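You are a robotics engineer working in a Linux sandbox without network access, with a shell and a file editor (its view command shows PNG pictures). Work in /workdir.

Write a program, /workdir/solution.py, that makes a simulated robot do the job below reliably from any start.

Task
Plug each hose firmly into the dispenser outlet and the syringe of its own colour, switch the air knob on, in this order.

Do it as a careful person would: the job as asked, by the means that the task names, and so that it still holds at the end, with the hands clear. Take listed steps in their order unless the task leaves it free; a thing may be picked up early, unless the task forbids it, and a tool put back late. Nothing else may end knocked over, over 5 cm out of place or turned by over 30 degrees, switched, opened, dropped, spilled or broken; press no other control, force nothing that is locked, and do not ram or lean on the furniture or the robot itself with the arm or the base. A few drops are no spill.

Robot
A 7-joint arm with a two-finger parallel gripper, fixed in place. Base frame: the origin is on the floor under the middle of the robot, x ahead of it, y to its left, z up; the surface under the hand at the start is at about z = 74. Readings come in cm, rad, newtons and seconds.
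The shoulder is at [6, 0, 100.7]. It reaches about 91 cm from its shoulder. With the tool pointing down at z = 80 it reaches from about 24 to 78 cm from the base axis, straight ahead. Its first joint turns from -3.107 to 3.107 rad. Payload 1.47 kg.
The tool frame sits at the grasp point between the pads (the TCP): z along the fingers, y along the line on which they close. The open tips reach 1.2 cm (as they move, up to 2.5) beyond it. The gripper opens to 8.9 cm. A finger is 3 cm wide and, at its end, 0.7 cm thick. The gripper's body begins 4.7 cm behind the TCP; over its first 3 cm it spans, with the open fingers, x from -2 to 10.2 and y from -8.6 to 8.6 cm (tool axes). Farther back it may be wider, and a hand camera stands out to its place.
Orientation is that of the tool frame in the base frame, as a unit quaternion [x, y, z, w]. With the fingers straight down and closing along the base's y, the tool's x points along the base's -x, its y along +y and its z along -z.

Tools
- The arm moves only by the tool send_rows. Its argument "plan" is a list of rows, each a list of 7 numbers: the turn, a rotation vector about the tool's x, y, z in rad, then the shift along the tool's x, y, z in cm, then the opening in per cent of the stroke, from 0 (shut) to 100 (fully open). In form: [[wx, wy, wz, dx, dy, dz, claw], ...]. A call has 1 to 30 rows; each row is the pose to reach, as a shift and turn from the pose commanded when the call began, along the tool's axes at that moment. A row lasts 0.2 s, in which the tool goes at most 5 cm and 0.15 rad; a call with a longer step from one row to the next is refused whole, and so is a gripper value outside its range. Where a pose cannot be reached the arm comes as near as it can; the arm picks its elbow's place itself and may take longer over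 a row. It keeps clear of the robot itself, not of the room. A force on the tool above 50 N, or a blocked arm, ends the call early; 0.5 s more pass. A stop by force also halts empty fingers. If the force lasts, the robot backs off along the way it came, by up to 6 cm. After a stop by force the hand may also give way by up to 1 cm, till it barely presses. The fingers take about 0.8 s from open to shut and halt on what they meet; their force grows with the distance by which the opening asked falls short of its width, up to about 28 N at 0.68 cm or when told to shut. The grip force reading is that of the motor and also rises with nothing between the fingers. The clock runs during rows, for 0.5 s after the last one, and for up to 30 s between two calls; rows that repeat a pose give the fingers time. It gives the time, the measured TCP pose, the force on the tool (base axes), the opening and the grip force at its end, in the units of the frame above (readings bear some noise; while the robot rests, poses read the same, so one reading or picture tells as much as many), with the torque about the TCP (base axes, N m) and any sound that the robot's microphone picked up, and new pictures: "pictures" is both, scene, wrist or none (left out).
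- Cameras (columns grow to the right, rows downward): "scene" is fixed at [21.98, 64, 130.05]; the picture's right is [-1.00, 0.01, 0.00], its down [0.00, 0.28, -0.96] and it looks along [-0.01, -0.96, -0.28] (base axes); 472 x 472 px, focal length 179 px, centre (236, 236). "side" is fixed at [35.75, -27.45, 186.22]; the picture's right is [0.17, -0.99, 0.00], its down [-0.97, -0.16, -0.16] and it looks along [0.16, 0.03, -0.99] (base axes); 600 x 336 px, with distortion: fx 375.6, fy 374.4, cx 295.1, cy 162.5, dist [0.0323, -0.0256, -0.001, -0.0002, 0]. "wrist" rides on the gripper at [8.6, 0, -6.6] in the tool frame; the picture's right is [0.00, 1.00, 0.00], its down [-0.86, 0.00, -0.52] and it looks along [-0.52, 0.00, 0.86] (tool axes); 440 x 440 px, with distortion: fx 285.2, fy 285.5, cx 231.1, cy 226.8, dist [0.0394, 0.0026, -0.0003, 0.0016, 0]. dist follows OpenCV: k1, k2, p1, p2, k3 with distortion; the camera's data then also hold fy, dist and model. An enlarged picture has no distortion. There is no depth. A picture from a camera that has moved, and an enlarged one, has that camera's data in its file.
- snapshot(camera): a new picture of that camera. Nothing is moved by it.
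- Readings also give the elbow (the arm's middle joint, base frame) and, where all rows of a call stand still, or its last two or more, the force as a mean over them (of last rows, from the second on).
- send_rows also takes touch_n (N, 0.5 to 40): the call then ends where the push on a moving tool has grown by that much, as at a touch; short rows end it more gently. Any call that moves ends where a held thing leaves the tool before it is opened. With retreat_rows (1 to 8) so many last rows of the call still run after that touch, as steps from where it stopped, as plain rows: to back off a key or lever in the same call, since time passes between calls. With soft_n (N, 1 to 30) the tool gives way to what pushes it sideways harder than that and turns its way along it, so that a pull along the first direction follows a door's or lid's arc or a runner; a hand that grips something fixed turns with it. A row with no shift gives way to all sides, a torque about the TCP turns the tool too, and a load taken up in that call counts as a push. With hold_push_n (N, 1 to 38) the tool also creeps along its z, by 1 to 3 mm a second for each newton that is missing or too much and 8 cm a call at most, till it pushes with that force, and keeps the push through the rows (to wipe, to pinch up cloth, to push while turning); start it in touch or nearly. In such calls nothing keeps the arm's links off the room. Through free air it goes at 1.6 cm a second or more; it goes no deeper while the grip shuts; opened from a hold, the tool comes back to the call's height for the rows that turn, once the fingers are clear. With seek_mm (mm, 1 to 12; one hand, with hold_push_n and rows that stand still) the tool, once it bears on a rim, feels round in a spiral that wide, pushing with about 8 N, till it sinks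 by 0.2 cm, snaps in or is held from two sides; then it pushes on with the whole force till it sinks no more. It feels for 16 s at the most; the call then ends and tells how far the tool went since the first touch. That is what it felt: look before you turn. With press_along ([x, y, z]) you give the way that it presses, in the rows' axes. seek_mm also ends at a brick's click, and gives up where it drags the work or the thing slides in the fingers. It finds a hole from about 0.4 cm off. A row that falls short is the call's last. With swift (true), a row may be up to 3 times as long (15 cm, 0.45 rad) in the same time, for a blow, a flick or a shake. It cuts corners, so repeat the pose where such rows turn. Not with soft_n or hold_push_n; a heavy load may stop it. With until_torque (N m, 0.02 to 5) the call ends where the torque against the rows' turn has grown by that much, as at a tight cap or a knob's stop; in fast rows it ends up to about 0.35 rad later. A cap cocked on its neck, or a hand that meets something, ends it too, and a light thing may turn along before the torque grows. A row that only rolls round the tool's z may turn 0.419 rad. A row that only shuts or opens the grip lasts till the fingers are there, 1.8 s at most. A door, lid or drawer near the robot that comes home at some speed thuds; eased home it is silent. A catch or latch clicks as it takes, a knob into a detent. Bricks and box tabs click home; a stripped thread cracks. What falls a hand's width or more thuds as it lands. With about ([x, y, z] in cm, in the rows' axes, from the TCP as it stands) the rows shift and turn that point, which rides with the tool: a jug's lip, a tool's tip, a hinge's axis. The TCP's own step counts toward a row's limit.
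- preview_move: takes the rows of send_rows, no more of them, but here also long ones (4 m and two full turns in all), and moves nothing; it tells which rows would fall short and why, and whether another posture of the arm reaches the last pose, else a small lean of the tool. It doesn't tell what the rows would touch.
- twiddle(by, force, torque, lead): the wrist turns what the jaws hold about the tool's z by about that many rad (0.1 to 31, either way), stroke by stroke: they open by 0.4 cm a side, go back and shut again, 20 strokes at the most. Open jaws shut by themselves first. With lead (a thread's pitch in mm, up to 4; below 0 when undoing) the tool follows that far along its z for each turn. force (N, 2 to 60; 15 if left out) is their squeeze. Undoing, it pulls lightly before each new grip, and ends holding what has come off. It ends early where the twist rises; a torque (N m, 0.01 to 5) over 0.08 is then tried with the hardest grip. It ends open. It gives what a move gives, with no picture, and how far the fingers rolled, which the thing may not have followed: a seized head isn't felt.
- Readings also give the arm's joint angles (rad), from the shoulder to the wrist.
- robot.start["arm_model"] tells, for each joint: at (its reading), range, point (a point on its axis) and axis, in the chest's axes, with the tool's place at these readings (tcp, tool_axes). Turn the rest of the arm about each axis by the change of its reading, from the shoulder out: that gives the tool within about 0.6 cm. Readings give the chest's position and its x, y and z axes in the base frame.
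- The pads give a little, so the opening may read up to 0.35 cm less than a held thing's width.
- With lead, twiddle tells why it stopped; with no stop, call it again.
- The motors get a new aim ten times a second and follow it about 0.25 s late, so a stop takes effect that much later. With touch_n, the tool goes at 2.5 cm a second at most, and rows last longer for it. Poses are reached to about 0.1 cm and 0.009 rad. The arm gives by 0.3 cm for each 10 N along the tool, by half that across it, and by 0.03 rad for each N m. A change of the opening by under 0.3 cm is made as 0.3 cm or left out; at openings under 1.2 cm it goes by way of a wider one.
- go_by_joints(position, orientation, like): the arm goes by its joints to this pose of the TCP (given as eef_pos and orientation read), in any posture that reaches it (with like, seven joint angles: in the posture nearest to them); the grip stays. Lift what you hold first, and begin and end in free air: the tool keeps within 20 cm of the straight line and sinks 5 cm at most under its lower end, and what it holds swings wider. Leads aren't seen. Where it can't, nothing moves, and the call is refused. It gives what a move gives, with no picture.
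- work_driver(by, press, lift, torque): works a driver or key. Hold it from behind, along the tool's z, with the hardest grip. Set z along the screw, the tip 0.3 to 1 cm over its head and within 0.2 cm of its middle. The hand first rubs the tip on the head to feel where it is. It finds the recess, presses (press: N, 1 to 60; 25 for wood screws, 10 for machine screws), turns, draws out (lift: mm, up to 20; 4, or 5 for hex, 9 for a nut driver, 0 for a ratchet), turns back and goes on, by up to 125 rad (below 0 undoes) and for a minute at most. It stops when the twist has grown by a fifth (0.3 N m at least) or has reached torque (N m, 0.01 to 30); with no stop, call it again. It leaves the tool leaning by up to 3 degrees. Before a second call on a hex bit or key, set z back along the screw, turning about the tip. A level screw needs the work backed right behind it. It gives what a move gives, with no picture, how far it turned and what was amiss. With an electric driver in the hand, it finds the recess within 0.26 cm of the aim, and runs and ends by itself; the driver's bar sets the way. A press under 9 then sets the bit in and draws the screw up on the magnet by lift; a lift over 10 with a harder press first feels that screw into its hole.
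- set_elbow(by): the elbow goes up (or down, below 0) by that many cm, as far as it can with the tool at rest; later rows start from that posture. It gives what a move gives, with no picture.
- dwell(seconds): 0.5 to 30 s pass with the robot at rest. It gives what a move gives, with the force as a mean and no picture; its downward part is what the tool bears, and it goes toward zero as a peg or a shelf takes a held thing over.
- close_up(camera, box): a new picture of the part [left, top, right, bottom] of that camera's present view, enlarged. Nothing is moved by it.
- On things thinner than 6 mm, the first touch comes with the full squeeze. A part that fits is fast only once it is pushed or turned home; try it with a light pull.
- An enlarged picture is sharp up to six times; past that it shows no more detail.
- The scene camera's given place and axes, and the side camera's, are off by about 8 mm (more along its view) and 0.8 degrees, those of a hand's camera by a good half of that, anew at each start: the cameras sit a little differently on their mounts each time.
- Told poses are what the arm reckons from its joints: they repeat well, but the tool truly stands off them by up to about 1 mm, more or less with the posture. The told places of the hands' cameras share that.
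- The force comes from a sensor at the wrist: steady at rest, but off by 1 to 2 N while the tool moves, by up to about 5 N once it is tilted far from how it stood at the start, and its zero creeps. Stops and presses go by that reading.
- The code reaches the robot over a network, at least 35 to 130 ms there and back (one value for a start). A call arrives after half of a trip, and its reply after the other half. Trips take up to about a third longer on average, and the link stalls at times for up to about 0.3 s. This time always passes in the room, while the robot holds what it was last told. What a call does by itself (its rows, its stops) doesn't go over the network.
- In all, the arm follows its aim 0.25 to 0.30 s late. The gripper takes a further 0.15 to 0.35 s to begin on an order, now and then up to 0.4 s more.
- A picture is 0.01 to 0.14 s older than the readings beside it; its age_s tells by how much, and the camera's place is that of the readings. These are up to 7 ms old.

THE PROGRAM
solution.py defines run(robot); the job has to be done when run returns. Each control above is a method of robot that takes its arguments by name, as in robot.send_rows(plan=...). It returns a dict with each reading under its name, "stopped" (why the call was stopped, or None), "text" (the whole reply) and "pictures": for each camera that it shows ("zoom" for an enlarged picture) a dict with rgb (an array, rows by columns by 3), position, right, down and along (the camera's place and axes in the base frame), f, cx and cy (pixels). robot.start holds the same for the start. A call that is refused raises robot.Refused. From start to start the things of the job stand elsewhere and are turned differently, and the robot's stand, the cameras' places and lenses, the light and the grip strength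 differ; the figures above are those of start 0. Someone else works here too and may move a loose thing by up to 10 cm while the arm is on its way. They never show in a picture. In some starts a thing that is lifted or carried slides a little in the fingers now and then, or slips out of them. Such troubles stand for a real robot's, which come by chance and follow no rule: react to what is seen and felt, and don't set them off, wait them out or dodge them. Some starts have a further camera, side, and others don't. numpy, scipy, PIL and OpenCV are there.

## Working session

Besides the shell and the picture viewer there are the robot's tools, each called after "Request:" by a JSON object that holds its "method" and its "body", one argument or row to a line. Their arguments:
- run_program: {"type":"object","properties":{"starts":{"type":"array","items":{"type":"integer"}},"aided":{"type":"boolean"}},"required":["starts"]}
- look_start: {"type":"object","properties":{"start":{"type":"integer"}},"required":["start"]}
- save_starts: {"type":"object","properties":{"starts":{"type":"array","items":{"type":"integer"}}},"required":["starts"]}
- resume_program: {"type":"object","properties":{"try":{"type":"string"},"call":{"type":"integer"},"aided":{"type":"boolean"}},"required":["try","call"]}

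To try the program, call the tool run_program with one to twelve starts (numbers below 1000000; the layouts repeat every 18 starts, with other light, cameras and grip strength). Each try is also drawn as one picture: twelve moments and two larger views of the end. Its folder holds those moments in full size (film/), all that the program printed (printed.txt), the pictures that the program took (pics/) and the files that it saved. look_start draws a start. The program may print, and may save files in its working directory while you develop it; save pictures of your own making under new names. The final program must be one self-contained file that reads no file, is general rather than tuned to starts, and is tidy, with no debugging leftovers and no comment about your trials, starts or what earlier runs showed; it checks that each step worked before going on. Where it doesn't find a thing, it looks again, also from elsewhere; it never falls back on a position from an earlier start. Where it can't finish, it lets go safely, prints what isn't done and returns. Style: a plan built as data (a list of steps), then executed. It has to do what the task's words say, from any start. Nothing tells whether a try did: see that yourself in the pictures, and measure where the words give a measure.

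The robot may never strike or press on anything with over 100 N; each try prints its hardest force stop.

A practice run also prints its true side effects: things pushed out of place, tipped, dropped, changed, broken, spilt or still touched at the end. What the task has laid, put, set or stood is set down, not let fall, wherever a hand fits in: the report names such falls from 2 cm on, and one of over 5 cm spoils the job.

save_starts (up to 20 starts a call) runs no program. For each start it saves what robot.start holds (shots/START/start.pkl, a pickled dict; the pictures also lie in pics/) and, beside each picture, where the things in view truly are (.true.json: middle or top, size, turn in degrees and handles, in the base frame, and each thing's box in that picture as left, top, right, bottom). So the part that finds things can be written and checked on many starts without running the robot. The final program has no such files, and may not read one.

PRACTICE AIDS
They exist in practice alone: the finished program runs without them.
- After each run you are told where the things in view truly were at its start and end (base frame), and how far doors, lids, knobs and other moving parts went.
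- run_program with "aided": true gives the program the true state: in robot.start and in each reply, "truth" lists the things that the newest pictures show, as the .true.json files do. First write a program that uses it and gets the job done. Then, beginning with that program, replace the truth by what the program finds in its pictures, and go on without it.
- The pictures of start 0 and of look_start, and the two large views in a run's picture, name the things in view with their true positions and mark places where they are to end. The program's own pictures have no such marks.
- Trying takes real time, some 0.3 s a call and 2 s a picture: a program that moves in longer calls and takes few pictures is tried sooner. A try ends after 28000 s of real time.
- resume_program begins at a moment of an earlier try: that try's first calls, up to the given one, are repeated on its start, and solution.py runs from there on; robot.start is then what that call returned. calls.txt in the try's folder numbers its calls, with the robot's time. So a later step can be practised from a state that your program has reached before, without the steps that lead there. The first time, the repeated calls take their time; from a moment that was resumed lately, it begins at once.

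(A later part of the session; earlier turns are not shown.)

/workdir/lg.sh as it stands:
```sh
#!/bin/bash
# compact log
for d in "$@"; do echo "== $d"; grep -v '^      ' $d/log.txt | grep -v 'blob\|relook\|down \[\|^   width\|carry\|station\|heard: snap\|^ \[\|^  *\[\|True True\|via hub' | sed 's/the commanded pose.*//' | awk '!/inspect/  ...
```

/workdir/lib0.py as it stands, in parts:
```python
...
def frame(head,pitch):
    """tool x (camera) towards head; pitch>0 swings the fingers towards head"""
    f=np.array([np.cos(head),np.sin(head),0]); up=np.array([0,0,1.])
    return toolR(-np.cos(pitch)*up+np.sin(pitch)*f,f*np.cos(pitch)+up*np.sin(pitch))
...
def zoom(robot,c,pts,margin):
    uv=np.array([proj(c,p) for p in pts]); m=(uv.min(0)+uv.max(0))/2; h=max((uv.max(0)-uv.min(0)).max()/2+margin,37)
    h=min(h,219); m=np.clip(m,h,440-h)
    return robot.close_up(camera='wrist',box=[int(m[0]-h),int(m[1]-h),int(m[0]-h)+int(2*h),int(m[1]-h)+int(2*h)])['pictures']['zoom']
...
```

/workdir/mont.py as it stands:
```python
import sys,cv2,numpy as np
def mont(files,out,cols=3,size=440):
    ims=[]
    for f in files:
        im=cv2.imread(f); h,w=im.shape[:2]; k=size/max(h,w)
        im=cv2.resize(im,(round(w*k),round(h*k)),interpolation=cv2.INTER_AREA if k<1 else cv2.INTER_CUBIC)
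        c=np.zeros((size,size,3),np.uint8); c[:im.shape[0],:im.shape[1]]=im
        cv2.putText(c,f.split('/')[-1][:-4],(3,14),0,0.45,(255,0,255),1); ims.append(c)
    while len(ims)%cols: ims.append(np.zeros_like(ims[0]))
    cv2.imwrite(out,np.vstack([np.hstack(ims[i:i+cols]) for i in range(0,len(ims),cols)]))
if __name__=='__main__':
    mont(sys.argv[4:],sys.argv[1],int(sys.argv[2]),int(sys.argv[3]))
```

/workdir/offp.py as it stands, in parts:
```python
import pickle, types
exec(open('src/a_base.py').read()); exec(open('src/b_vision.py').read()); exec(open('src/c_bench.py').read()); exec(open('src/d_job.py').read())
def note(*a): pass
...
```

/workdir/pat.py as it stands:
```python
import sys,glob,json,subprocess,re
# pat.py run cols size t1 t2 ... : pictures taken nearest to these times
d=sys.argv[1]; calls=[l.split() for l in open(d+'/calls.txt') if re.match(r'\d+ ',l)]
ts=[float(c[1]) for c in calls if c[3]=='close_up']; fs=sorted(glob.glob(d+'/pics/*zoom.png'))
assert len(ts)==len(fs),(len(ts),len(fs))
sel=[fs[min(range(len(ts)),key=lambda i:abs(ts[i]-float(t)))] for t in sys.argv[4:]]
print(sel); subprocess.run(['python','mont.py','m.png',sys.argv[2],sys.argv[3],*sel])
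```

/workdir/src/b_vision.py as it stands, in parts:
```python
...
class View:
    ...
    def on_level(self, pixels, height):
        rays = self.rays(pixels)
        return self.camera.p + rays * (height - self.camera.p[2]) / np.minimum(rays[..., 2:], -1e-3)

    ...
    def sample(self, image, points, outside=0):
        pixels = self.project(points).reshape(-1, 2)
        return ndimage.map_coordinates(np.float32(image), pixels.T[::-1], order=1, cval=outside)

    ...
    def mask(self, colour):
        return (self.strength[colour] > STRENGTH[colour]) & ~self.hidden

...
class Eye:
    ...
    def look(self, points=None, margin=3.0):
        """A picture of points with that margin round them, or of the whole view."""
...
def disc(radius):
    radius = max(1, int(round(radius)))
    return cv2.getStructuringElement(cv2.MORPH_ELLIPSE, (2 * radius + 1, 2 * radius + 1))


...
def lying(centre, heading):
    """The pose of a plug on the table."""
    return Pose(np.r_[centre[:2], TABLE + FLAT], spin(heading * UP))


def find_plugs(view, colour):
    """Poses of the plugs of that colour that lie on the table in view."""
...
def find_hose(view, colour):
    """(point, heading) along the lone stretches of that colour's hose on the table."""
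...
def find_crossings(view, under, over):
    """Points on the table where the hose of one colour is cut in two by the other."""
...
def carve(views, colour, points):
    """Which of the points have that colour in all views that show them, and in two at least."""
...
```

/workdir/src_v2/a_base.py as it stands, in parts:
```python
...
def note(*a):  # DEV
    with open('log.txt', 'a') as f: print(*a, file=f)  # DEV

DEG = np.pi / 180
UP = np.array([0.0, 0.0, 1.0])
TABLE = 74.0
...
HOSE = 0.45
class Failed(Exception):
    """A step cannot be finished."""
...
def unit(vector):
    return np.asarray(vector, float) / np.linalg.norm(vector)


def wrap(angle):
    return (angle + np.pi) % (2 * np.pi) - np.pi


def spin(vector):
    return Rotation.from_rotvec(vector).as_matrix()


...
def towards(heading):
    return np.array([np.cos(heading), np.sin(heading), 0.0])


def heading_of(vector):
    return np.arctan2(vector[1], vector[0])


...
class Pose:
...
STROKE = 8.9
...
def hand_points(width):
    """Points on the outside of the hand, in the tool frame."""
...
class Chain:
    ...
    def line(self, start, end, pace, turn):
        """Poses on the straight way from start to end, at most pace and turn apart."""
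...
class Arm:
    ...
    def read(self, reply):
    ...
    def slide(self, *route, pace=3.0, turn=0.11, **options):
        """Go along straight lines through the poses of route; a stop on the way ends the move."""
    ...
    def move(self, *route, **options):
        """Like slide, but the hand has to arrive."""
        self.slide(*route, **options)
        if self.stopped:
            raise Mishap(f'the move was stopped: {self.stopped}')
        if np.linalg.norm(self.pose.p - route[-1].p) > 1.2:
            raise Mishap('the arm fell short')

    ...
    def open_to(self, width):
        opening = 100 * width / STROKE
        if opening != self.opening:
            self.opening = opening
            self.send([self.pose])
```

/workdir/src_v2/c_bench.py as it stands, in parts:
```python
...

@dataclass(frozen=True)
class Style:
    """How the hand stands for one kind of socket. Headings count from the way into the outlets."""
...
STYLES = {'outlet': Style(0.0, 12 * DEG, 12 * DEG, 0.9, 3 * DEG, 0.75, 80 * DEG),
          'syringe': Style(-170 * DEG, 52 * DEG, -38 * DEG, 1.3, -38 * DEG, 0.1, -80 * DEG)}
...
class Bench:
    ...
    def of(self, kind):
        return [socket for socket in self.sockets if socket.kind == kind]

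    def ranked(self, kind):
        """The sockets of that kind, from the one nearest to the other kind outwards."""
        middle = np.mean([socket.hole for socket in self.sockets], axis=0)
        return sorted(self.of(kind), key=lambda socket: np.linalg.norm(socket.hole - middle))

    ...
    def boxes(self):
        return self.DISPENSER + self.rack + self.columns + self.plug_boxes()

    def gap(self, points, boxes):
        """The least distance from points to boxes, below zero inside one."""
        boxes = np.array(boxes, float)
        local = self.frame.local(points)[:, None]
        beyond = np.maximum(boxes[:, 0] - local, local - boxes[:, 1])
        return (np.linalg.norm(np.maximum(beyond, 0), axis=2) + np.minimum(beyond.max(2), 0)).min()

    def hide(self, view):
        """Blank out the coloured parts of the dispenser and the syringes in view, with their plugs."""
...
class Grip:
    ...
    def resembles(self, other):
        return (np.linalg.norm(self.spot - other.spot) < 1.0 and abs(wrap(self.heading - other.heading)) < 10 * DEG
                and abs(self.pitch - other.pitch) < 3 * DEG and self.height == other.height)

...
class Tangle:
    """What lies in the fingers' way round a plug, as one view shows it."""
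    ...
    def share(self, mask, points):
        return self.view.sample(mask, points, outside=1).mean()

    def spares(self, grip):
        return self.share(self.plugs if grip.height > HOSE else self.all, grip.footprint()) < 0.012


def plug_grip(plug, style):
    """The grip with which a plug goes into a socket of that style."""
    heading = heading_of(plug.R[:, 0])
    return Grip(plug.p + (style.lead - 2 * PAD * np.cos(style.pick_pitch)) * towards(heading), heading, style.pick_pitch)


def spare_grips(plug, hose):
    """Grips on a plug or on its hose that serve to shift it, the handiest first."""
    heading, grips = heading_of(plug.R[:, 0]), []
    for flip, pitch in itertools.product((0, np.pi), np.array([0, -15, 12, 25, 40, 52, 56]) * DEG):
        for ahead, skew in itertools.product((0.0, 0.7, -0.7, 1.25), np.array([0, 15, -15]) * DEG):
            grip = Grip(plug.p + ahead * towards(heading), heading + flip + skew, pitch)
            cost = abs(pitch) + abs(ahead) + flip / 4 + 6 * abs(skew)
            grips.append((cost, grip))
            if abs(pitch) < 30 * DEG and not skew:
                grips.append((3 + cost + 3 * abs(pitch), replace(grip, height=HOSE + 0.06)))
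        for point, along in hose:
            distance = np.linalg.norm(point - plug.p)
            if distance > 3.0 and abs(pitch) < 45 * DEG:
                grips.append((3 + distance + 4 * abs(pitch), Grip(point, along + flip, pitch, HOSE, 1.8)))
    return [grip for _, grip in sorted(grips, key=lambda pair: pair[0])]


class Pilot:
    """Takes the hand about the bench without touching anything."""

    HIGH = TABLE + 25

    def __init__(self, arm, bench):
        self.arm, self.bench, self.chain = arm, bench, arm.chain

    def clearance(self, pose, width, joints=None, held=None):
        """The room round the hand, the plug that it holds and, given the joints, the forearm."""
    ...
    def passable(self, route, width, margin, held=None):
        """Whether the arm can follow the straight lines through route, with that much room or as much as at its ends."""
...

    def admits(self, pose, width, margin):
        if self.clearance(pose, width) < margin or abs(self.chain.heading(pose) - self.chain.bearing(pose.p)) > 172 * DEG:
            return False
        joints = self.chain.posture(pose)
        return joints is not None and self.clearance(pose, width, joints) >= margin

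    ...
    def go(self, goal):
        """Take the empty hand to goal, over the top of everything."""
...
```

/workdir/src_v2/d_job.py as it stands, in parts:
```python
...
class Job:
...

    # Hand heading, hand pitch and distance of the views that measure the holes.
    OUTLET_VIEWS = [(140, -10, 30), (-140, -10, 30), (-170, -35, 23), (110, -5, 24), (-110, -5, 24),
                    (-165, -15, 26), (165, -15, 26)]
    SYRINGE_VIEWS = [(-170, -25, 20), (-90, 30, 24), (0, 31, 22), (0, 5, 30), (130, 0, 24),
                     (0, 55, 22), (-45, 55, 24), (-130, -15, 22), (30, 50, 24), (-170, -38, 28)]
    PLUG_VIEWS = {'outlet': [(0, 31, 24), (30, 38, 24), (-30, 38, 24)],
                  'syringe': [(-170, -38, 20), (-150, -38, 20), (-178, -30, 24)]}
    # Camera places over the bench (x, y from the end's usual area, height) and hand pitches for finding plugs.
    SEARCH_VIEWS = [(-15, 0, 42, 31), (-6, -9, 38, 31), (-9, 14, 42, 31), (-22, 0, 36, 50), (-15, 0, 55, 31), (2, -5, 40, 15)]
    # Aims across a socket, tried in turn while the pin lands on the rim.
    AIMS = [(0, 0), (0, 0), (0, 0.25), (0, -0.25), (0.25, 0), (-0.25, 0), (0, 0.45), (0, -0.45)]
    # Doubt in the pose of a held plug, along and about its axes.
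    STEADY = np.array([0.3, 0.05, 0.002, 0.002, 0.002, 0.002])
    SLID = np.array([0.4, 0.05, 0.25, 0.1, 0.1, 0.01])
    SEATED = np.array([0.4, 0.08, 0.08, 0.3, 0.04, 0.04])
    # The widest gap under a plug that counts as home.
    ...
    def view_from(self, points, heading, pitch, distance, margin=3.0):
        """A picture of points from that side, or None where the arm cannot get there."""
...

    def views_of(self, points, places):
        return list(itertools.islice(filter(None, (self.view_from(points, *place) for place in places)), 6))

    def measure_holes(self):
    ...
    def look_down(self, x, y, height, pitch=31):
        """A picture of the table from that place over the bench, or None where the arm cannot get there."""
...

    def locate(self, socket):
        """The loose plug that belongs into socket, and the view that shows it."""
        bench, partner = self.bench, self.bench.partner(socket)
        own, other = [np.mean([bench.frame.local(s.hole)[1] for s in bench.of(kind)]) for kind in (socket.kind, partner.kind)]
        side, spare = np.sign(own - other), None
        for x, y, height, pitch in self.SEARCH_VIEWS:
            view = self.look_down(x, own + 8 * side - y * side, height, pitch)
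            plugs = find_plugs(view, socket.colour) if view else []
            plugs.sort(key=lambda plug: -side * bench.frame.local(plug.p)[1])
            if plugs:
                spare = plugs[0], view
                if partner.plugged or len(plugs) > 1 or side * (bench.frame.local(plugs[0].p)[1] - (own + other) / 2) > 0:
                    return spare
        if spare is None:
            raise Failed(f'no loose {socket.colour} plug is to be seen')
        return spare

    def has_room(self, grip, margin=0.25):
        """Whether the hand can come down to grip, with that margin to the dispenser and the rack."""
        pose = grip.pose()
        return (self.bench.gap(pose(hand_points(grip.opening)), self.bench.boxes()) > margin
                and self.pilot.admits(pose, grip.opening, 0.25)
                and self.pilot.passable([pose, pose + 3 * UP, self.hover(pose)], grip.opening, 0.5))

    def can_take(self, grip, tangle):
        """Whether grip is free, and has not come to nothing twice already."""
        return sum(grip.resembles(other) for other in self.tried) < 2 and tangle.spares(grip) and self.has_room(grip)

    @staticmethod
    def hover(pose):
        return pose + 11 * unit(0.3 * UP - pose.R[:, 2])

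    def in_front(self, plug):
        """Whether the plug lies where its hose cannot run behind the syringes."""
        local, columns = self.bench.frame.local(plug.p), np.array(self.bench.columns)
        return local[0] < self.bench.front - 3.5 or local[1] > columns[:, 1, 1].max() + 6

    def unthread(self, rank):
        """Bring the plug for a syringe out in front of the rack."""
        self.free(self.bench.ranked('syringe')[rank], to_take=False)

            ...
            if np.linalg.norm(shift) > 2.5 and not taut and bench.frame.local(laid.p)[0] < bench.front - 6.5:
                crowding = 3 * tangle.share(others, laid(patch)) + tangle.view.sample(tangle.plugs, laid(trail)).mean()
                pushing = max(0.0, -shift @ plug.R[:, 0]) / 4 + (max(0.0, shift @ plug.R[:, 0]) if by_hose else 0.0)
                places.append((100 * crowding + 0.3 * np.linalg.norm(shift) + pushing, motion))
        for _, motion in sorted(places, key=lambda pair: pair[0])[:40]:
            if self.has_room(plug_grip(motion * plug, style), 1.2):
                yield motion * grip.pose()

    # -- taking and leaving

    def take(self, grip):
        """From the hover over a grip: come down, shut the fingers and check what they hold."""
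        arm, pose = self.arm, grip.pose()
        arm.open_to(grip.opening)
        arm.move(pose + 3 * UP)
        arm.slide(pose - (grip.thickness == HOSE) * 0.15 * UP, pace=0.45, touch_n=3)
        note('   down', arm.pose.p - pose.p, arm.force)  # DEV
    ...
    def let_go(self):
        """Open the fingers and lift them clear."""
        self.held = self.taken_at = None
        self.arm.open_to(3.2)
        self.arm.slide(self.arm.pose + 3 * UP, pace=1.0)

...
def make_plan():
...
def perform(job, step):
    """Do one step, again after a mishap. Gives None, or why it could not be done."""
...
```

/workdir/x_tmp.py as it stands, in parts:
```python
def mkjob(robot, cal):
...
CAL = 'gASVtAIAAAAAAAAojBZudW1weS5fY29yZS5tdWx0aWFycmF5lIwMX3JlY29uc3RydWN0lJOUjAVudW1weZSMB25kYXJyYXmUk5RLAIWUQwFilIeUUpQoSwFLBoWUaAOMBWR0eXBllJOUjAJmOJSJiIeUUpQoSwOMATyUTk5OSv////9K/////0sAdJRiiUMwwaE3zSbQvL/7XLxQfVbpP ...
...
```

View /workdir/m.png

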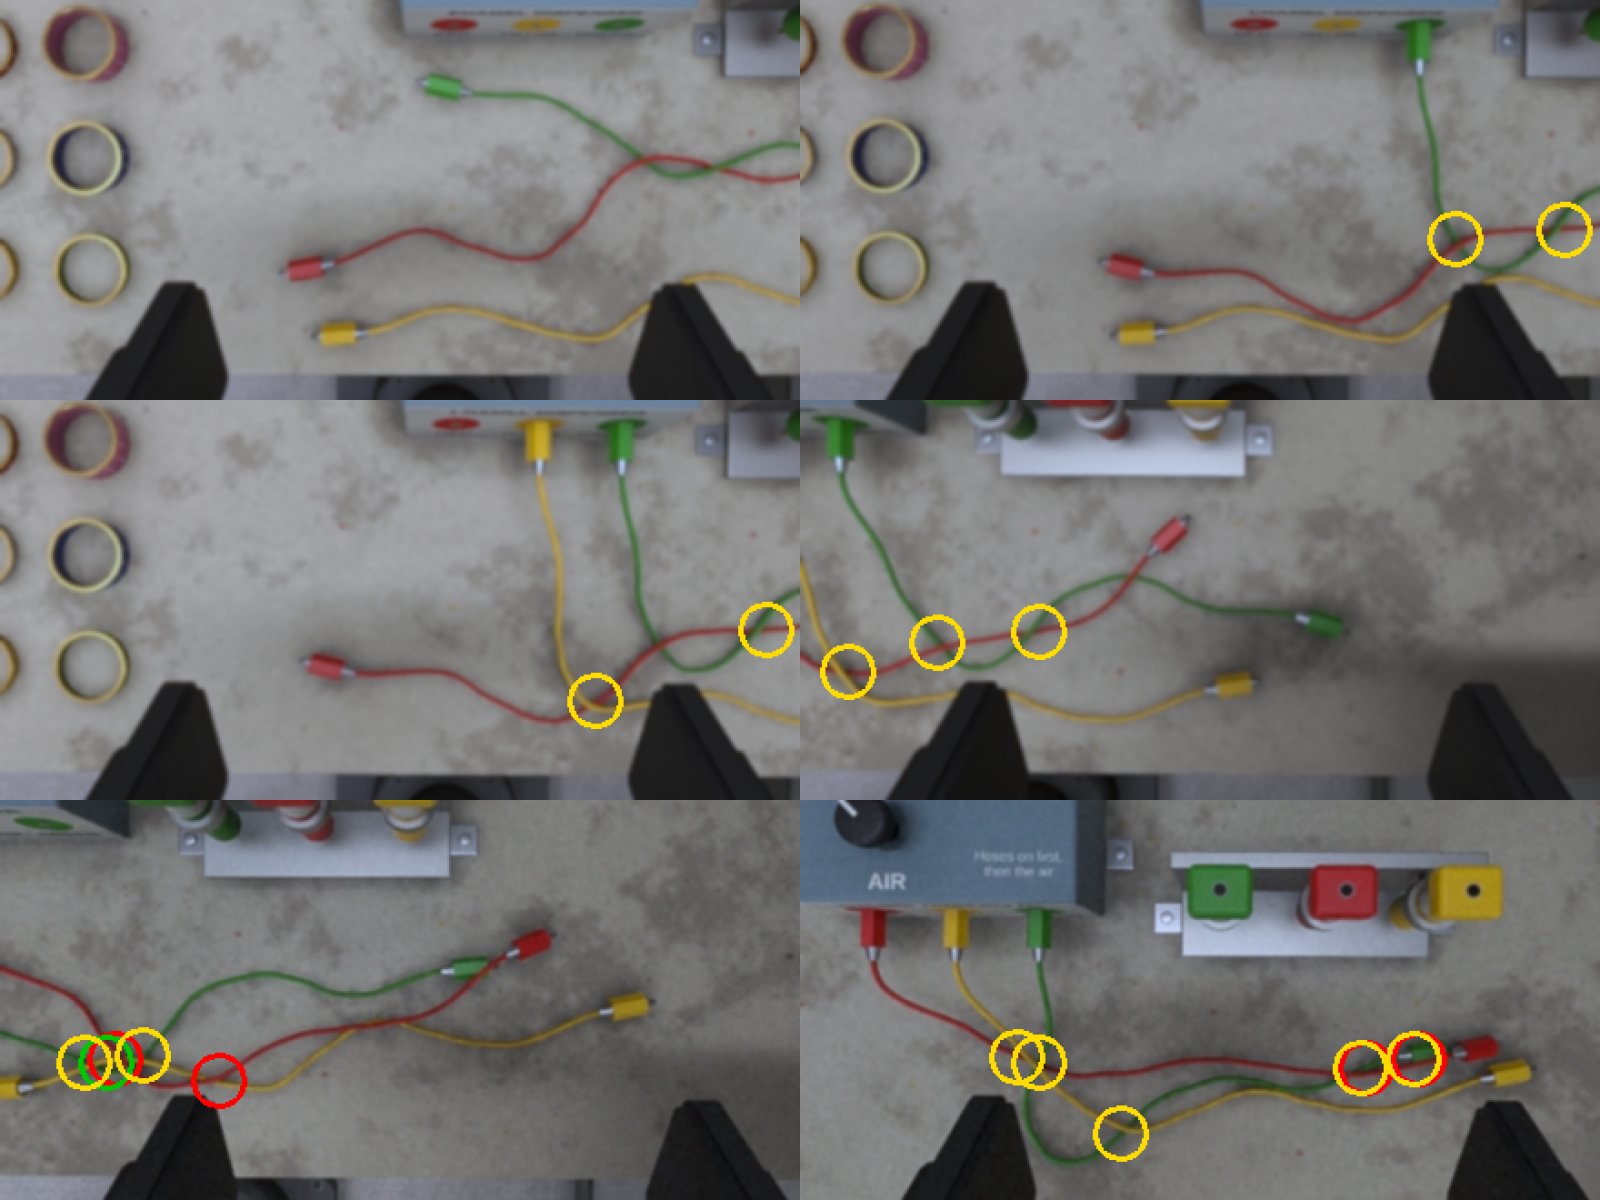

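```bash
cd /workdir && python - <<'EOF'
p='src/c_bench.py'; s=open(p).read()
s=s.replace('''@dataclass(frozen=True)
class Grip:''','''class Canopy:
    """How high the hoses of those colours hang over each spot in front of the station, as views show it."""

    CELL = 0.6

    def __init__(self, bench, views=(), colours=()):
        self.frame = Pose(bench.frame([bench.front - 24, -46, TABLE + 3]), bench.frame.R)
        self.top = np.zeros((42, 100))
        cells = np.indices((40, 100, 40)).reshape(3, -1).T
        for colour in colours:
            hung = cells[carve(views, colour, self.frame(cells * self.CELL))]
            np.maximum.at(self.top, (hung[:, 0], hung[:, 1]), self.frame(hung * self.CELL)[:, 2])
        self.top = ndimage.grey_dilation(self.top, footprint=disc(2))

    def covers(self, points):
        cells = self.frame.local(points)[:, :2] / self.CELL
        return (ndimage.map_coordinates(self.top, cells.T, order=0) > points[:, 2] - 0.5).any()


@dataclass(frozen=True)
class Grip:''')
a=s.index('def spare_grips'); b=s.index('class Pilot')
s=s[:a]+'''def spare_grips(plug):
    """Grips on a plug that serve to shift it, the handiest first."""
    heading, grips = heading_of(plug.R[:, 0]), []
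    for flip, pitch, ahead, skew in itertools.product((0, np.pi), np.array([0, -15, 12, 25, 40, 52, 56]) * DEG,
                                                      (0.0, 0.7, -0.7, 1.25), np.array([0, 15, -15]) * DEG):
        grip = Grip(plug.p + ahead * towards(heading), heading + flip + skew, pitch)
        cost = abs(pitch) + abs(ahead) + flip / 4 + 6 * abs(skew)
        grips.append((cost, grip))
        if abs(pitch) < 30 * DEG and not skew:
            grips.append((3 + cost + 3 * abs(pitch), replace(grip, height=HOSE + 0.06)))
    return [grip for _, grip in sorted(grips, key=lambda pair: pair[0])]


def hose_grips(hose, end):
    """Grips on the stretches of a hose, those near the point end and upright first."""
    grips = [Grip(point, along + flip, pitch, HOSE, 1.8) for point, along in hose for flip in (0, np.pi)
             for pitch in np.array([0, -15, 12, 25, 40]) * DEG if np.linalg.norm(point - end) > 3]
    return sorted(grips, key=lambda grip: np.linalg.norm(grip.spot - end) + 4 * abs(grip.pitch))


'''+s[b:]
s=s.replace('''        self.arm, self.bench, self.chain = arm, bench, arm.chain
''','''        self.arm, self.bench, self.chain = arm, bench, arm.chain
        self.canopy = Canopy(bench)
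''')
s=s.replace('''    def admits(self, pose, width, margin):''','''    def snags(self, route, width, depth=30.0):
        """Whether the hand, back to that depth, comes under or against a hanging hose on the way through route."""
        hand = hand_points(width)[hand_points(width)[:, 2] > -depth]
        poses = itertools.chain(route[:1], *[self.chain.line(*leg, 1.5, 0.15) for leg in zip(route, route[1:])])
        return self.canopy.top.any() and any(self.canopy.covers(pose(hand)) for pose in poses)

    def admits(self, pose, width, margin):''')
open(p,'w').write(s)

p='src/d_job.py'; s=open(p).read()
s=s.replace('''    # Camera places over the bench''','''    CANOPY_VIEWS = [(50, 55, 38), (-50, 55, 38), (0, 17, 38), (0, 58, 38), (-30, 40, 42), (30, 31, 42)]
    # Camera places over the bench''')
s=s.replace('''    def views_of(self, points, places):
        return list(itertools.islice(filter(None, (self.view_from(points, *place) for place in places)), 6))
''','''    def views_of(self, points, places, most=6):
        return list(itertools.islice(filter(None, (self.view_from(points, *place) for place in places)), most))
''')
a=s.index('    def locate(self, socket):'); b=s.index('    # -- taking and leaving')
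s=s[:a]+'''    def locate(self, socket):
        """The loose plug that belongs into socket (None where none lies in sight), and a view of the table there."""
        bench, partner = self.bench, self.bench.partner(socket)
        own, other = [np.mean([bench.frame.local(s.hole)[1] for s in bench.of(kind)]) for kind in (socket.kind, partner.kind)]
        side, sights = np.sign(own - other), []
        for view in filter(None, (self.look_down(x, own + (8 - y) * side, *rest) for x, y, *rest in self.SEARCH_VIEWS)):
            plugs = find_plugs(view, socket.colour)
            plug = max(plugs, key=lambda plug: side * bench.frame.local(plug.p)[1], default=None)
            if plug and (partner.plugged or len(plugs) > 1 or side * (bench.frame.local(plug.p)[1] - (own + other) / 2) > 0):
                return plug, view
            sights.append((plug, view))
        if not sights:
            raise Failed('the arm cannot look at the table')
        return max(sights, key=lambda sight: (sight[0] is not None, sight[1].mask(socket.colour).sum()))

    def survey(self, socket):
        """Find where the hoses of the other syringes hang."""
        bench = self.bench
        colours = [other.colour for other in bench.of('syringe') if other.plugged and other.colour != socket.colour]
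        area = np.array([other.hole for other in bench.sockets]) * [1, 1, 0] + (TABLE + 9) * UP - 9 * bench.frame.R[:, 0]
        views = self.views_of(area, [(*place, 30.0) for place in self.CANOPY_VIEWS], 3) if colours else []
        self.pilot.canopy = Canopy(bench, views, colours)
        if colours: cv2.imwrite(f'canopy_{int(self.arm.clock):04d}.png', cv2.resize(np.uint8(np.clip(self.pilot.canopy.top[::-1, ::-1] - TABLE, 0, 25) * 10), None, fx=4, fy=4, interpolation=0))  # DEV

    def has_room(self, grip, margin=0.25):
        """Whether the hand can come down to grip, with that margin to the dispenser and the rack."""
        pose = grip.pose()
        return (self.bench.gap(pose(hand_points(grip.opening)), self.bench.boxes()) > margin
                and self.pilot.admits(pose, grip.opening, 0.25)
                and self.pilot.passable([pose, pose + 3 * UP, self.hover(pose)], grip.opening, 0.5))

    def is_free(self, grip, tangle):
        """Whether grip takes nothing else with it, and has not come to nothing twice already."""
        return sum(grip.resembles(other) for other in self.tried) < 2 and tangle.spares(grip)

    def ready(self, socket, plug, margin=0.25):
        """Whether the hand has room to take a plug that lies so, and to lift it towards socket."""
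        grip = plug_grip(plug, STYLES[socket.kind])
        pose = grip.pose()
        aloft = Pose(socket.hole * [1, 1, 0] + self.pilot.HIGH * UP - 10 * self.bench.frame.R[:, 0], pose.R)
        return (not self.pilot.snags([self.hover(pose), pose, pose + 4 * UP, aloft], grip.opening, depth=10.1)
                and self.has_room(grip, margin))

    @staticmethod
    def hover(pose):
        return pose + 11 * unit(0.3 * UP - pose.R[:, 2])

    def in_front(self, plug):
        """Whether the plug lies where its hose cannot run behind the syringes."""
        local, columns = self.bench.frame.local(plug.p), np.array(self.bench.columns)
        return local[0] < self.bench.front - 3.5 or local[1] > columns[:, 1, 1].max() + 6

    def unthread(self, rank):
        """Bring the plug for a syringe out in front of the rack."""
        self.free(self.bench.ranked('syringe')[rank], to_take=False)

    def free(self, socket, to_take=True):
        """Shift the plug for socket until it lies in front and ready to be taken, and give its pose."""
        style, crossed = STYLES[socket.kind], 0
        for _ in range(10):
            self.survey(socket)
            plug, view = self.locate(socket)
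            if plug: note(self.arm.clock, 'free', socket, self.bench.frame.local(plug.p), round(wrap(heading_of(plug.R[:, 0]) - self.bench.heading) / DEG), self.in_front(plug), not to_take or self.ready(socket, plug), not to_take or self.is_free(plug_grip(plug, style), Tangle(view, plug)))  # DEV
            try:
                if plug is None:
                    moved = self.draw_out(socket, view)
                elif not self.in_front(plug):
                    moved = self.shift(socket, plug, view) or self.shift_other_end(socket, plug)
                elif not to_take:
                    return plug
                elif socket.kind == 'syringe' and crossed < 3 and self.uncross(socket, view):
                    moved, crossed = True, crossed + 1
                elif self.is_free(plug_grip(plug, style), Tangle(view, plug)) and self.ready(socket, plug):
                    return plug
                else:
                    moved = self.shift(socket, plug, view) or self.shift_other_end(socket, plug)
                if not moved:
                    raise Failed(f'the {socket.colour} hose cannot be reached')
            except Mishap as mishap:
                note('   mishap', mishap)  # DEV
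                self.let_go()
        raise Failed(f'the {socket.colour} plug could not be laid free')

    def uncross(self, socket, view):
        """Bring a plug to the front whose hose lies over the one for socket, and would be lifted with it."""
        bench = self.bench
        hose = bench.frame.local(view.on_level(np.argwhere(view.mask(socket.colour))[:, ::-1], TABLE + HOSE / 2))
        for other in bench.of('syringe'):
            for plug in find_plugs(view, other.colour) if other is not socket and not other.plugged else []:
                local = bench.frame.local(plug.p)
                gaps = np.linalg.norm(hose - local, axis=1)
                if gaps.min() > 14 or hose[gaps.argmin(), 0] > local[0] + 1:
                    continue
                close = bench.hide(self.eye.look(plug([-7, 0, 0]), margin=9.0))
                crossings = find_crossings(close, socket.colour, other.colour)
                note('   crossings', other.colour, local, [bench.frame.local(c) for c in crossings])  # DEV
                if crossings and self.shift(other, plug, view, behind=hose[gaps < gaps.min() + 10, 0].min() - 5):
                    return True
        return False

    def grips_on_hose(self, socket, view, end):
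        partner = self.bench.partner(socket)
        return hose_grips([(point, heading) for point, heading in find_hose(view, socket.colour)
                           if not (partner.plugged and np.linalg.norm(point - partner.hole) < 13)], end)

    def shift(self, socket, plug, view, behind=np.inf):
        """Draw plug onto open table, if possible no farther in than behind. False where there is no way to."""
        tangle = Tangle(view, plug)

        def goals(grip):
            near = np.linalg.norm(grip.spot - plug.p) < 7
            return self.resting_places(socket, plug, grip, tangle, behind) if near else self.pulls(plug.p, grip)

        return self.drag(spare_grips(plug) + self.grips_on_hose(socket, view, plug.p), goals, tangle)

    def shift_other_end(self, socket, plug):
        """Pull plug along by the far end of its hose."""
        partner = self.bench.partner(socket)
        end, view = (None, None) if partner.plugged else self.locate(partner)
        if end is None:
            return False
        grips = spare_grips(end) + self.grips_on_hose(socket, view, end.p)
        grips.sort(key=lambda grip: np.linalg.norm(grip.spot - plug.p) // 6)
        return self.drag(grips, lambda grip: self.pulls(plug.p, grip), Tangle(view, end))

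    def draw_out(self, socket, view):
        """Pull at a hose whose plug is hidden or does not lie on the table."""
        unseen = lying(socket.hole, 0.0)
        note('   draw out', socket)  # DEV
        return self.drag(self.grips_on_hose(socket, view, unseen.p), lambda grip: self.pulls(unseen.p, grip), Tangle(view, unseen))

    def drag(self, grips, goals, tangle):
        """Take the first of grips that serves, and lay what it holds at one of its goals."""
        arm, pilot = self.arm, self.pilot
        for grip in grips:
            start = grip.pose()
            if not self.is_free(grip, tangle) or pilot.snags([self.hover(start), start], grip.opening) or not self.has_room(grip):
                continue
            for route in filter(None, (self.drag_route(grip, goal) for goal in itertools.islice(goals(grip), 8))):
                note('   shift', self.bench.frame.local(grip.spot), round(wrap(grip.heading - self.bench.heading) / DEG), round(grip.pitch / DEG), grip.thickness, grip.height, self.bench.frame.local(route[-1].p) - self.bench.frame.local(start.p), len(route))  # DEV
                self.tried.append(grip)
                arm.open_to(grip.opening)
                pilot.go(self.hover(start))
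                self.take(grip)
                arm.move(*route[1:-1], pace=1.0, touch_n=9)
                arm.slide(route[-1] + 0.1 * UP, pace=0.5, touch_n=3)
                self.let_go()
                return True
        return False

    def drag_route(self, grip, goal):
        """A free way for the hand from grip to goal, or None."""
        bench, start = self.bench, grip.pose()
        depth = bench.frame.local(grip.spot)[0] - bench.front
        out = start + 0.7 * UP - max(0.0, depth + 6) * bench.frame.R[:, 0]
        detours = [[start + bench.frame.R @ [-depth - far, side, 4]] for far in (14, 18, 22) for side in (0, 6)]
        if self.pilot.admits(goal, grip.opening, 0.5):
            for detour in [[]] + detours * bool(self.pilot.canopy.top.any()):
                route = [start, start + 0.7 * UP, out, out + 2 * UP, *detour, goal + 3 * UP, goal]
                if not self.pilot.snags(route, grip.opening) and self.pilot.passable(route[:-1], grip.opening, 0.5):
                    return route
        return None

    def pulls(self, end, grip):
        """Where the hand may stop when it pulls the distant end of a hose along."""
        bench = self.bench
        away = bench.frame.R.T @ unit(grip.spot - end)
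        for depth, pull in itertools.product((16, 13), (11, 6, 0) if self.pilot.canopy.top.any() else (4, 0)):
            shift = np.array([min(bench.front - depth - bench.frame.local(grip.spot)[0], 0), pull * away[1], 0])
            if np.linalg.norm(shift) > 3:
                yield grip.pose() + bench.frame.R @ shift

    def resting_places(self, socket, plug, grip, tangle, behind):
        """Where the hand may end when it shifts a plug with that grip, the best place first."""
        bench, style, partner = self.bench, STYLES[socket.kind], self.bench.partner(socket)
        spot, by_hose, places = bench.frame.local(grip.spot), grip.thickness == HOSE, []
        turn = 0.0 if by_hose else np.clip(wrap(bench.heading + style.rest_heading - heading_of(plug.R[:, 0])), -1.0, 1.0)
        others = tangle.all & ~tangle.view.mask(socket.colour)
        patch = np.array([[x, y, -0.5] for x in np.arange(-3, 3.1, 0.25) for y in np.arange(-3.2, 3.3, 0.25)])
        trail = np.array([[x, y, -0.5] for x in np.arange(-13, -3, 0.25) for y in np.arange(-2, 2.1, 0.25)])
        lane = bench.frame.local(socket.hole)[1] - 6 if socket.kind == 'syringe' and partner.plugged else np.inf
        for x, y in itertools.product(bench.front - np.arange(7, 22, 1.5), np.arange(min(0, lane - spot[1]) - 7.5, 8, 1.5)):
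            shift = bench.frame.R @ [x - spot[0], y, 0]
            motion = Pose(grip.spot + shift, spin(turn * UP)) * Pose(-grip.spot, np.eye(3))
            laid = motion * plug
            local = bench.frame.local(laid.p)
            taut = partner.plugged and np.linalg.norm(laid.p - partner.hole) > max(42, np.linalg.norm(plug.p - partner.hole))
            if np.linalg.norm(shift) > 2.5 and not taut and local[0] < bench.front - 6.5:
                crowding = 3 * tangle.share(others, laid(patch)) + tangle.view.sample(tangle.plugs, laid(trail)).mean()
                pushing = max(0.0, -shift @ plug.R[:, 0]) / 4 + (max(0.0, shift @ plug.R[:, 0]) if by_hose else 0.0)
                misplaced = 8 * max(0.0, local[0] - behind) + max(0.0, local[1] - lane)
                places.append((100 * crowding + 0.3 * np.linalg.norm(shift) + pushing + misplaced, motion))
        motions = [motion for _, motion in sorted(places, key=lambda pair: pair[0])[:40]]
        for trailing in (True, False):
            for motion in motions:
                laid = motion * plug
                sprung = lying(laid.p, heading_of(laid.p - plug([-14, 0, 0])))
                if self.ready(socket, laid, 1.2) and (not trailing or self.ready(socket, sprung, 0.6)):
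                    yield motion * grip.pose()

'''+s[b:]
open(p,'w').write(s)
EOF
python build.py; grep -n "" runs/020_start2/calls.txt | awk '$2>280 && $2<305'
cat > e1.py <<'EOF'
def run(robot):
    job = mkjob(robot, CAL); arm = job.arm; arm.opening = 100 * arm.width / STROKE
    for s in job.bench.of('outlet'): s.state = 'home'
    for step in make_plan()[8:]:
        r = perform(job, step)
        if r: print(step.aim, r)
EOF
python mkx.py runs/020_start2/cal.pkl e1.py
```

```text
176:176 281.3 s send_rows
177:177 282.7 s send_rows
178:178 284.0 s send_rows
179:179 285.5 s send_rows
180:180 286.9 s send_rows
181:181 288.2 s send_rows
182:182 289.5 s send_rows
183:183 291.0 s send_rows
184:184 293.5 s send_rows
185:185 295.1 s send_rows
186:186 297.5 s go_by_joints
187:187 299.2 s send_rows
188:188 299.4 s close_up
189:189 304.1 s go_by_joints
```

Request:
{"method": "resume_program", "body": {
  "try": "runs/020_start2",
  "call": 184
}}

```text
start 2: the program ran to its end; ended at 1035 s after 399 calls; force stops 0; side effects: none; picture: runs/021_start2/film.png
truly, at the start (base frame, cm): yellow hose middle [36.8, 18.2, 74.3]; yellow hose plug middle [18.4, 33.9, 74.7], turned 50.0 degrees; yellow hose plug middle [55.2, 2.5, 74.7], turned -130.0 degrees; green hose middle [50.4, 21.4, 74.4]; green hose plug middle [37.7, 41.8, 74.7], turned 31.0 degrees; green hose plug middle [63.4, 1.1, 74.7], turned -151.0 degrees; red hose middle [39.7, 26.6, 74.4]; red hose plug middle [20.2, 39.4, 74.7], turned 56.0 degrees; red hose plug middle [59.5, 14.4, 74.7], turned -117.0 degrees; air knob middle [46.5, 44.9, 84.2], turned to 0.0 degrees (shut 0.0, open 90.0)
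truly, at the end (base frame, cm): yellow hose middle [52.8, 24.2, 82.8]; yellow hose plug middle [44.0, 39.0, 78.5], turned -42.0 degrees; yellow hose plug middle [67.2, 17.7, 89.7], turned 86.0 degrees; green hose middle [49.1, 26.1, 82.2]; green hose plug middle [48.1, 34.9, 78.5], turned -43.0 degrees; green hose plug middle [57.9, 26.9, 89.7], turned 87.0 degrees; red hose middle [48.2, 28.7, 84.0]; red hose plug middle [39.9, 43.1, 78.5], turned -44.0 degrees; red hose plug middle [62.6, 22.3, 89.7], turned 86.0 degrees; air knob middle [46.5, 44.9, 84.2], turned to 90.0 degrees (shut 0.0, open 90.0)
truly, parts that move: air knob turns from 0 (shut) to 90 (open) degrees: 0 at the start, 0 to 90 on the way, 90 at the end
plug the second syringe the red hose cannot be reached
```

```bash
cd /workdir && ./lg.sh runs/021_start2; ls runs/021_start2 | head -30; head -3 runs/021_start2/calls.txt
```

```text
== runs/021_start2
   crossings red [-12.37 -31.06  74.73] [array([-15.52, -27.77,  74.45])]
   shift [-12.37 -31.06  74.73] -47 40 1.732 0.1 [-12.65  -0.61   0.  ] 6
   ! 321.6 stopped in row 7: the force on the tool changed by as much as was asked; 
377.9 insert green syringe (0, 0) stiff
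   ferrule 0.75
404.2 behind green syringe home
   no view 50 55 38
   no view 0 58 38
422.6 free red syringe [-26.34 -33.87  74.74] -116 True False False
   crossings yellow [-23.69 -36.17  74.7 ] []
   shift [-26.64 -34.5   74.74] -116 12 1.732 0.1 [ 9.46 -3.08  0.  ] 7
   no view 50 55 38
   no view 0 58 38
463.3 free red syringe [-17.89 -36.88  74.74] -79 True False True
463.3 FAILED plug the second syringe the red hose cannot be reached
   no view 50 55 38
   no view 0 58 38
   crossings red [-17.89 -36.85  74.75] []
547.3 insert yellow syringe (0, 0) stiff
   ferrule 0.81
571.4 behind yellow syringe home
   gap red syringe [ 1.51  0.06 -0.04] 0.0
   gap red syringe [ 1.5   0.01 -0.04] 0.0
   gap red syringe [ 1.14 -0.05 -0.03] 0.0
   gap yellow syringe [0.19 0.   0.06] 0.98
   gap green syringe [0.14 0.09 0.04] 0.98
   gap red outlet [0.13 0.06 0.01] 0.99
   gap yellow outlet [ 0.11  0.01 -0.  ] 1.0
   gap green outlet [ 0.13 -0.01 -0.01] 1.0
   no view 50 55 38
   no view 0 58 38
623.3 free red syringe [-17.9  -36.84  74.74] -79 True False True
   shift [-20.23 -10.37  74.22] -79 40 0.45 0.1 [-0.53 10.96  0.  ] 6
   ! 653.2 stopped in row 9: the force on the tool changed by as much as was asked; 
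   no view 50 55 38
   no view 0 58 38
682.1 free red syringe [-16.67 -25.79  74.7 ] -87 True False True
   shift [-20.04  -7.18  74.22] 104 0 0.45 0.1 [-0.72 10.82  0.  ] 6
   ! 695.0 stopped in row 8: the force on the tool changed by as much as was asked; 
   no view 50 55 38
   no view 0 58 38
727.2 free red syringe [-16.26 -15.65  74.75] -45 True False False
   shift [-24.    -8.33  74.22] 109 0 0.45 0.1 [0.   7.55 0.  ] 7
   ! 737.6 stopped in row 9: the force on the tool changed by as much as was asked; 
   no view 50 55 38
   no view 0 58 38
770.3 free red syringe [-17.68 -13.62  74.71] -36 True False False
   shift [-26.02  -5.97  74.22] 101 0 0.45 0.1 [0.   7.43 0.  ] 6
   ! 780.2 stopped in row 9: the force on the tool changed by as much as was asked; 
   no view 50 55 38
   no view 0 58 38
810.5 free red syringe [-17.16 -15.44  74.73] -26 True False False
   shift [-26.53  -8.19  74.22] 104 -15 0.45 0.1 [0.   6.73 0.  ] 6
   ! 820.2 stopped in row 8: the force on the tool changed by as much as was asked; 
   no view 50 55 38
   no view 0 58 38
850.6 free red syringe [-20.34 -11.77  74.73] -52 True False True
   shift [-25.33  -7.32  74.23] 135 0 0.45 0.1 [  0.08 -15.46   0.  ] 6
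   ! 866.9 stopped in row 8: the force on the tool changed by as much as was asked; 
   no view 50 55 38
   no view 0 58 38
948.5 insert red syringe (0, 0) stiff
   ferrule 0.72
973.7 behind red syringe home
   gap red syringe [0.18 0.04 0.05] 0.98
   gap yellow syringe [0.17 0.01 0.05] 0.99
   gap green syringe [ 0.14  0.06 -0.01] 0.97
   gap red outlet [ 0.13  0.04 -0.  ] 0.99
   gap yellow outlet [ 0.1  -0.01 -0.  ] 1.0
   gap green outlet [ 0.12 -0.02 -0.01] 1.0
   knob width 3.16 [-3.09 -0.76  0.22] 90.03945701808424
   turned [0.08, 0.13, 0.51] [-1.6 -1.9 -0.2] None
   left -0.08891781737297358
calls.txt
canopy_0417.png
canopy_0458.png
canopy_0494.png
canopy_0618.png
canopy_0677.png
canopy_0722.png
canopy_0765.png
canopy_0805.png
canopy_0845.png
canopy_0897.png
film
film.png
gap_0577.pkl
gap_0579.pkl
gap_0582.pkl
gap_0586.pkl
gap_0589.pkl
gap_0594.pkl
gap_0600.pkl
gap_0606.pkl
gap_0979.pkl
gap_0981.pkl
gap_0984.pkl
gap_0989.pkl
gap_0995.pkl
gap_1000.pkl
hand_0345.pkl
hand_0354.pkl
hand_0513.pkl
1 1.1 s send_rows
2 4.9 s go_by_joints
3 5.0 s close_up
```

```bash
cd /workdir && python - <<'EOF'
import cv2,numpy as np,glob,re
d='runs/021_start2'
calls=[l.split() for l in open(d+'/calls.txt') if re.match(r'\d+ ',l)]
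ts=[float(c[1]) for c in calls if c[3]=='close_up']; fs=sorted(glob.glob(d+'/pics/*zoom.png'))
print(len(ts),len(fs),[t for t in ts if t<180])
EOF
python pat.py runs/021_start2 4 400 5.3 37 129 156 160 164 170 329; python - <<'EOF'
import cv2,numpy as np
a=cv2.imread('/workdir/m.png'); c=[cv2.resize(cv2.imread(f'/workdir/runs/021_start2/canopy_{t}.png'),(533,224)) for t in ('0417','0458','0618')]
c=np.hstack(c); c=cv2.resize(c,(a.shape[1],224)); cv2.imwrite('/workdir/m.png',np.vstack([a,c]))
EOF
```

```text
106 71 [5.0, 6.8, 8.0, 9.6, 14.4, 21.7, 25.1, 34.1, 42.0, 46.8, 51.1, 54.1, 58.9, 61.4, 65.1, 69.0, 75.3, 79.8, 83.9, 86.6, 86.8, 87.0, 90.5, 122.6, 126.9, 135.1, 140.2, 175.6]Traceback (most recent call last):
  File "/workdir/pat.py", line 5, in <module>
    assert len(ts)==len(fs),(len(ts),len(fs))
           ^^^^^^^^^^^^^^^^
AssertionError: (106, 71)
```

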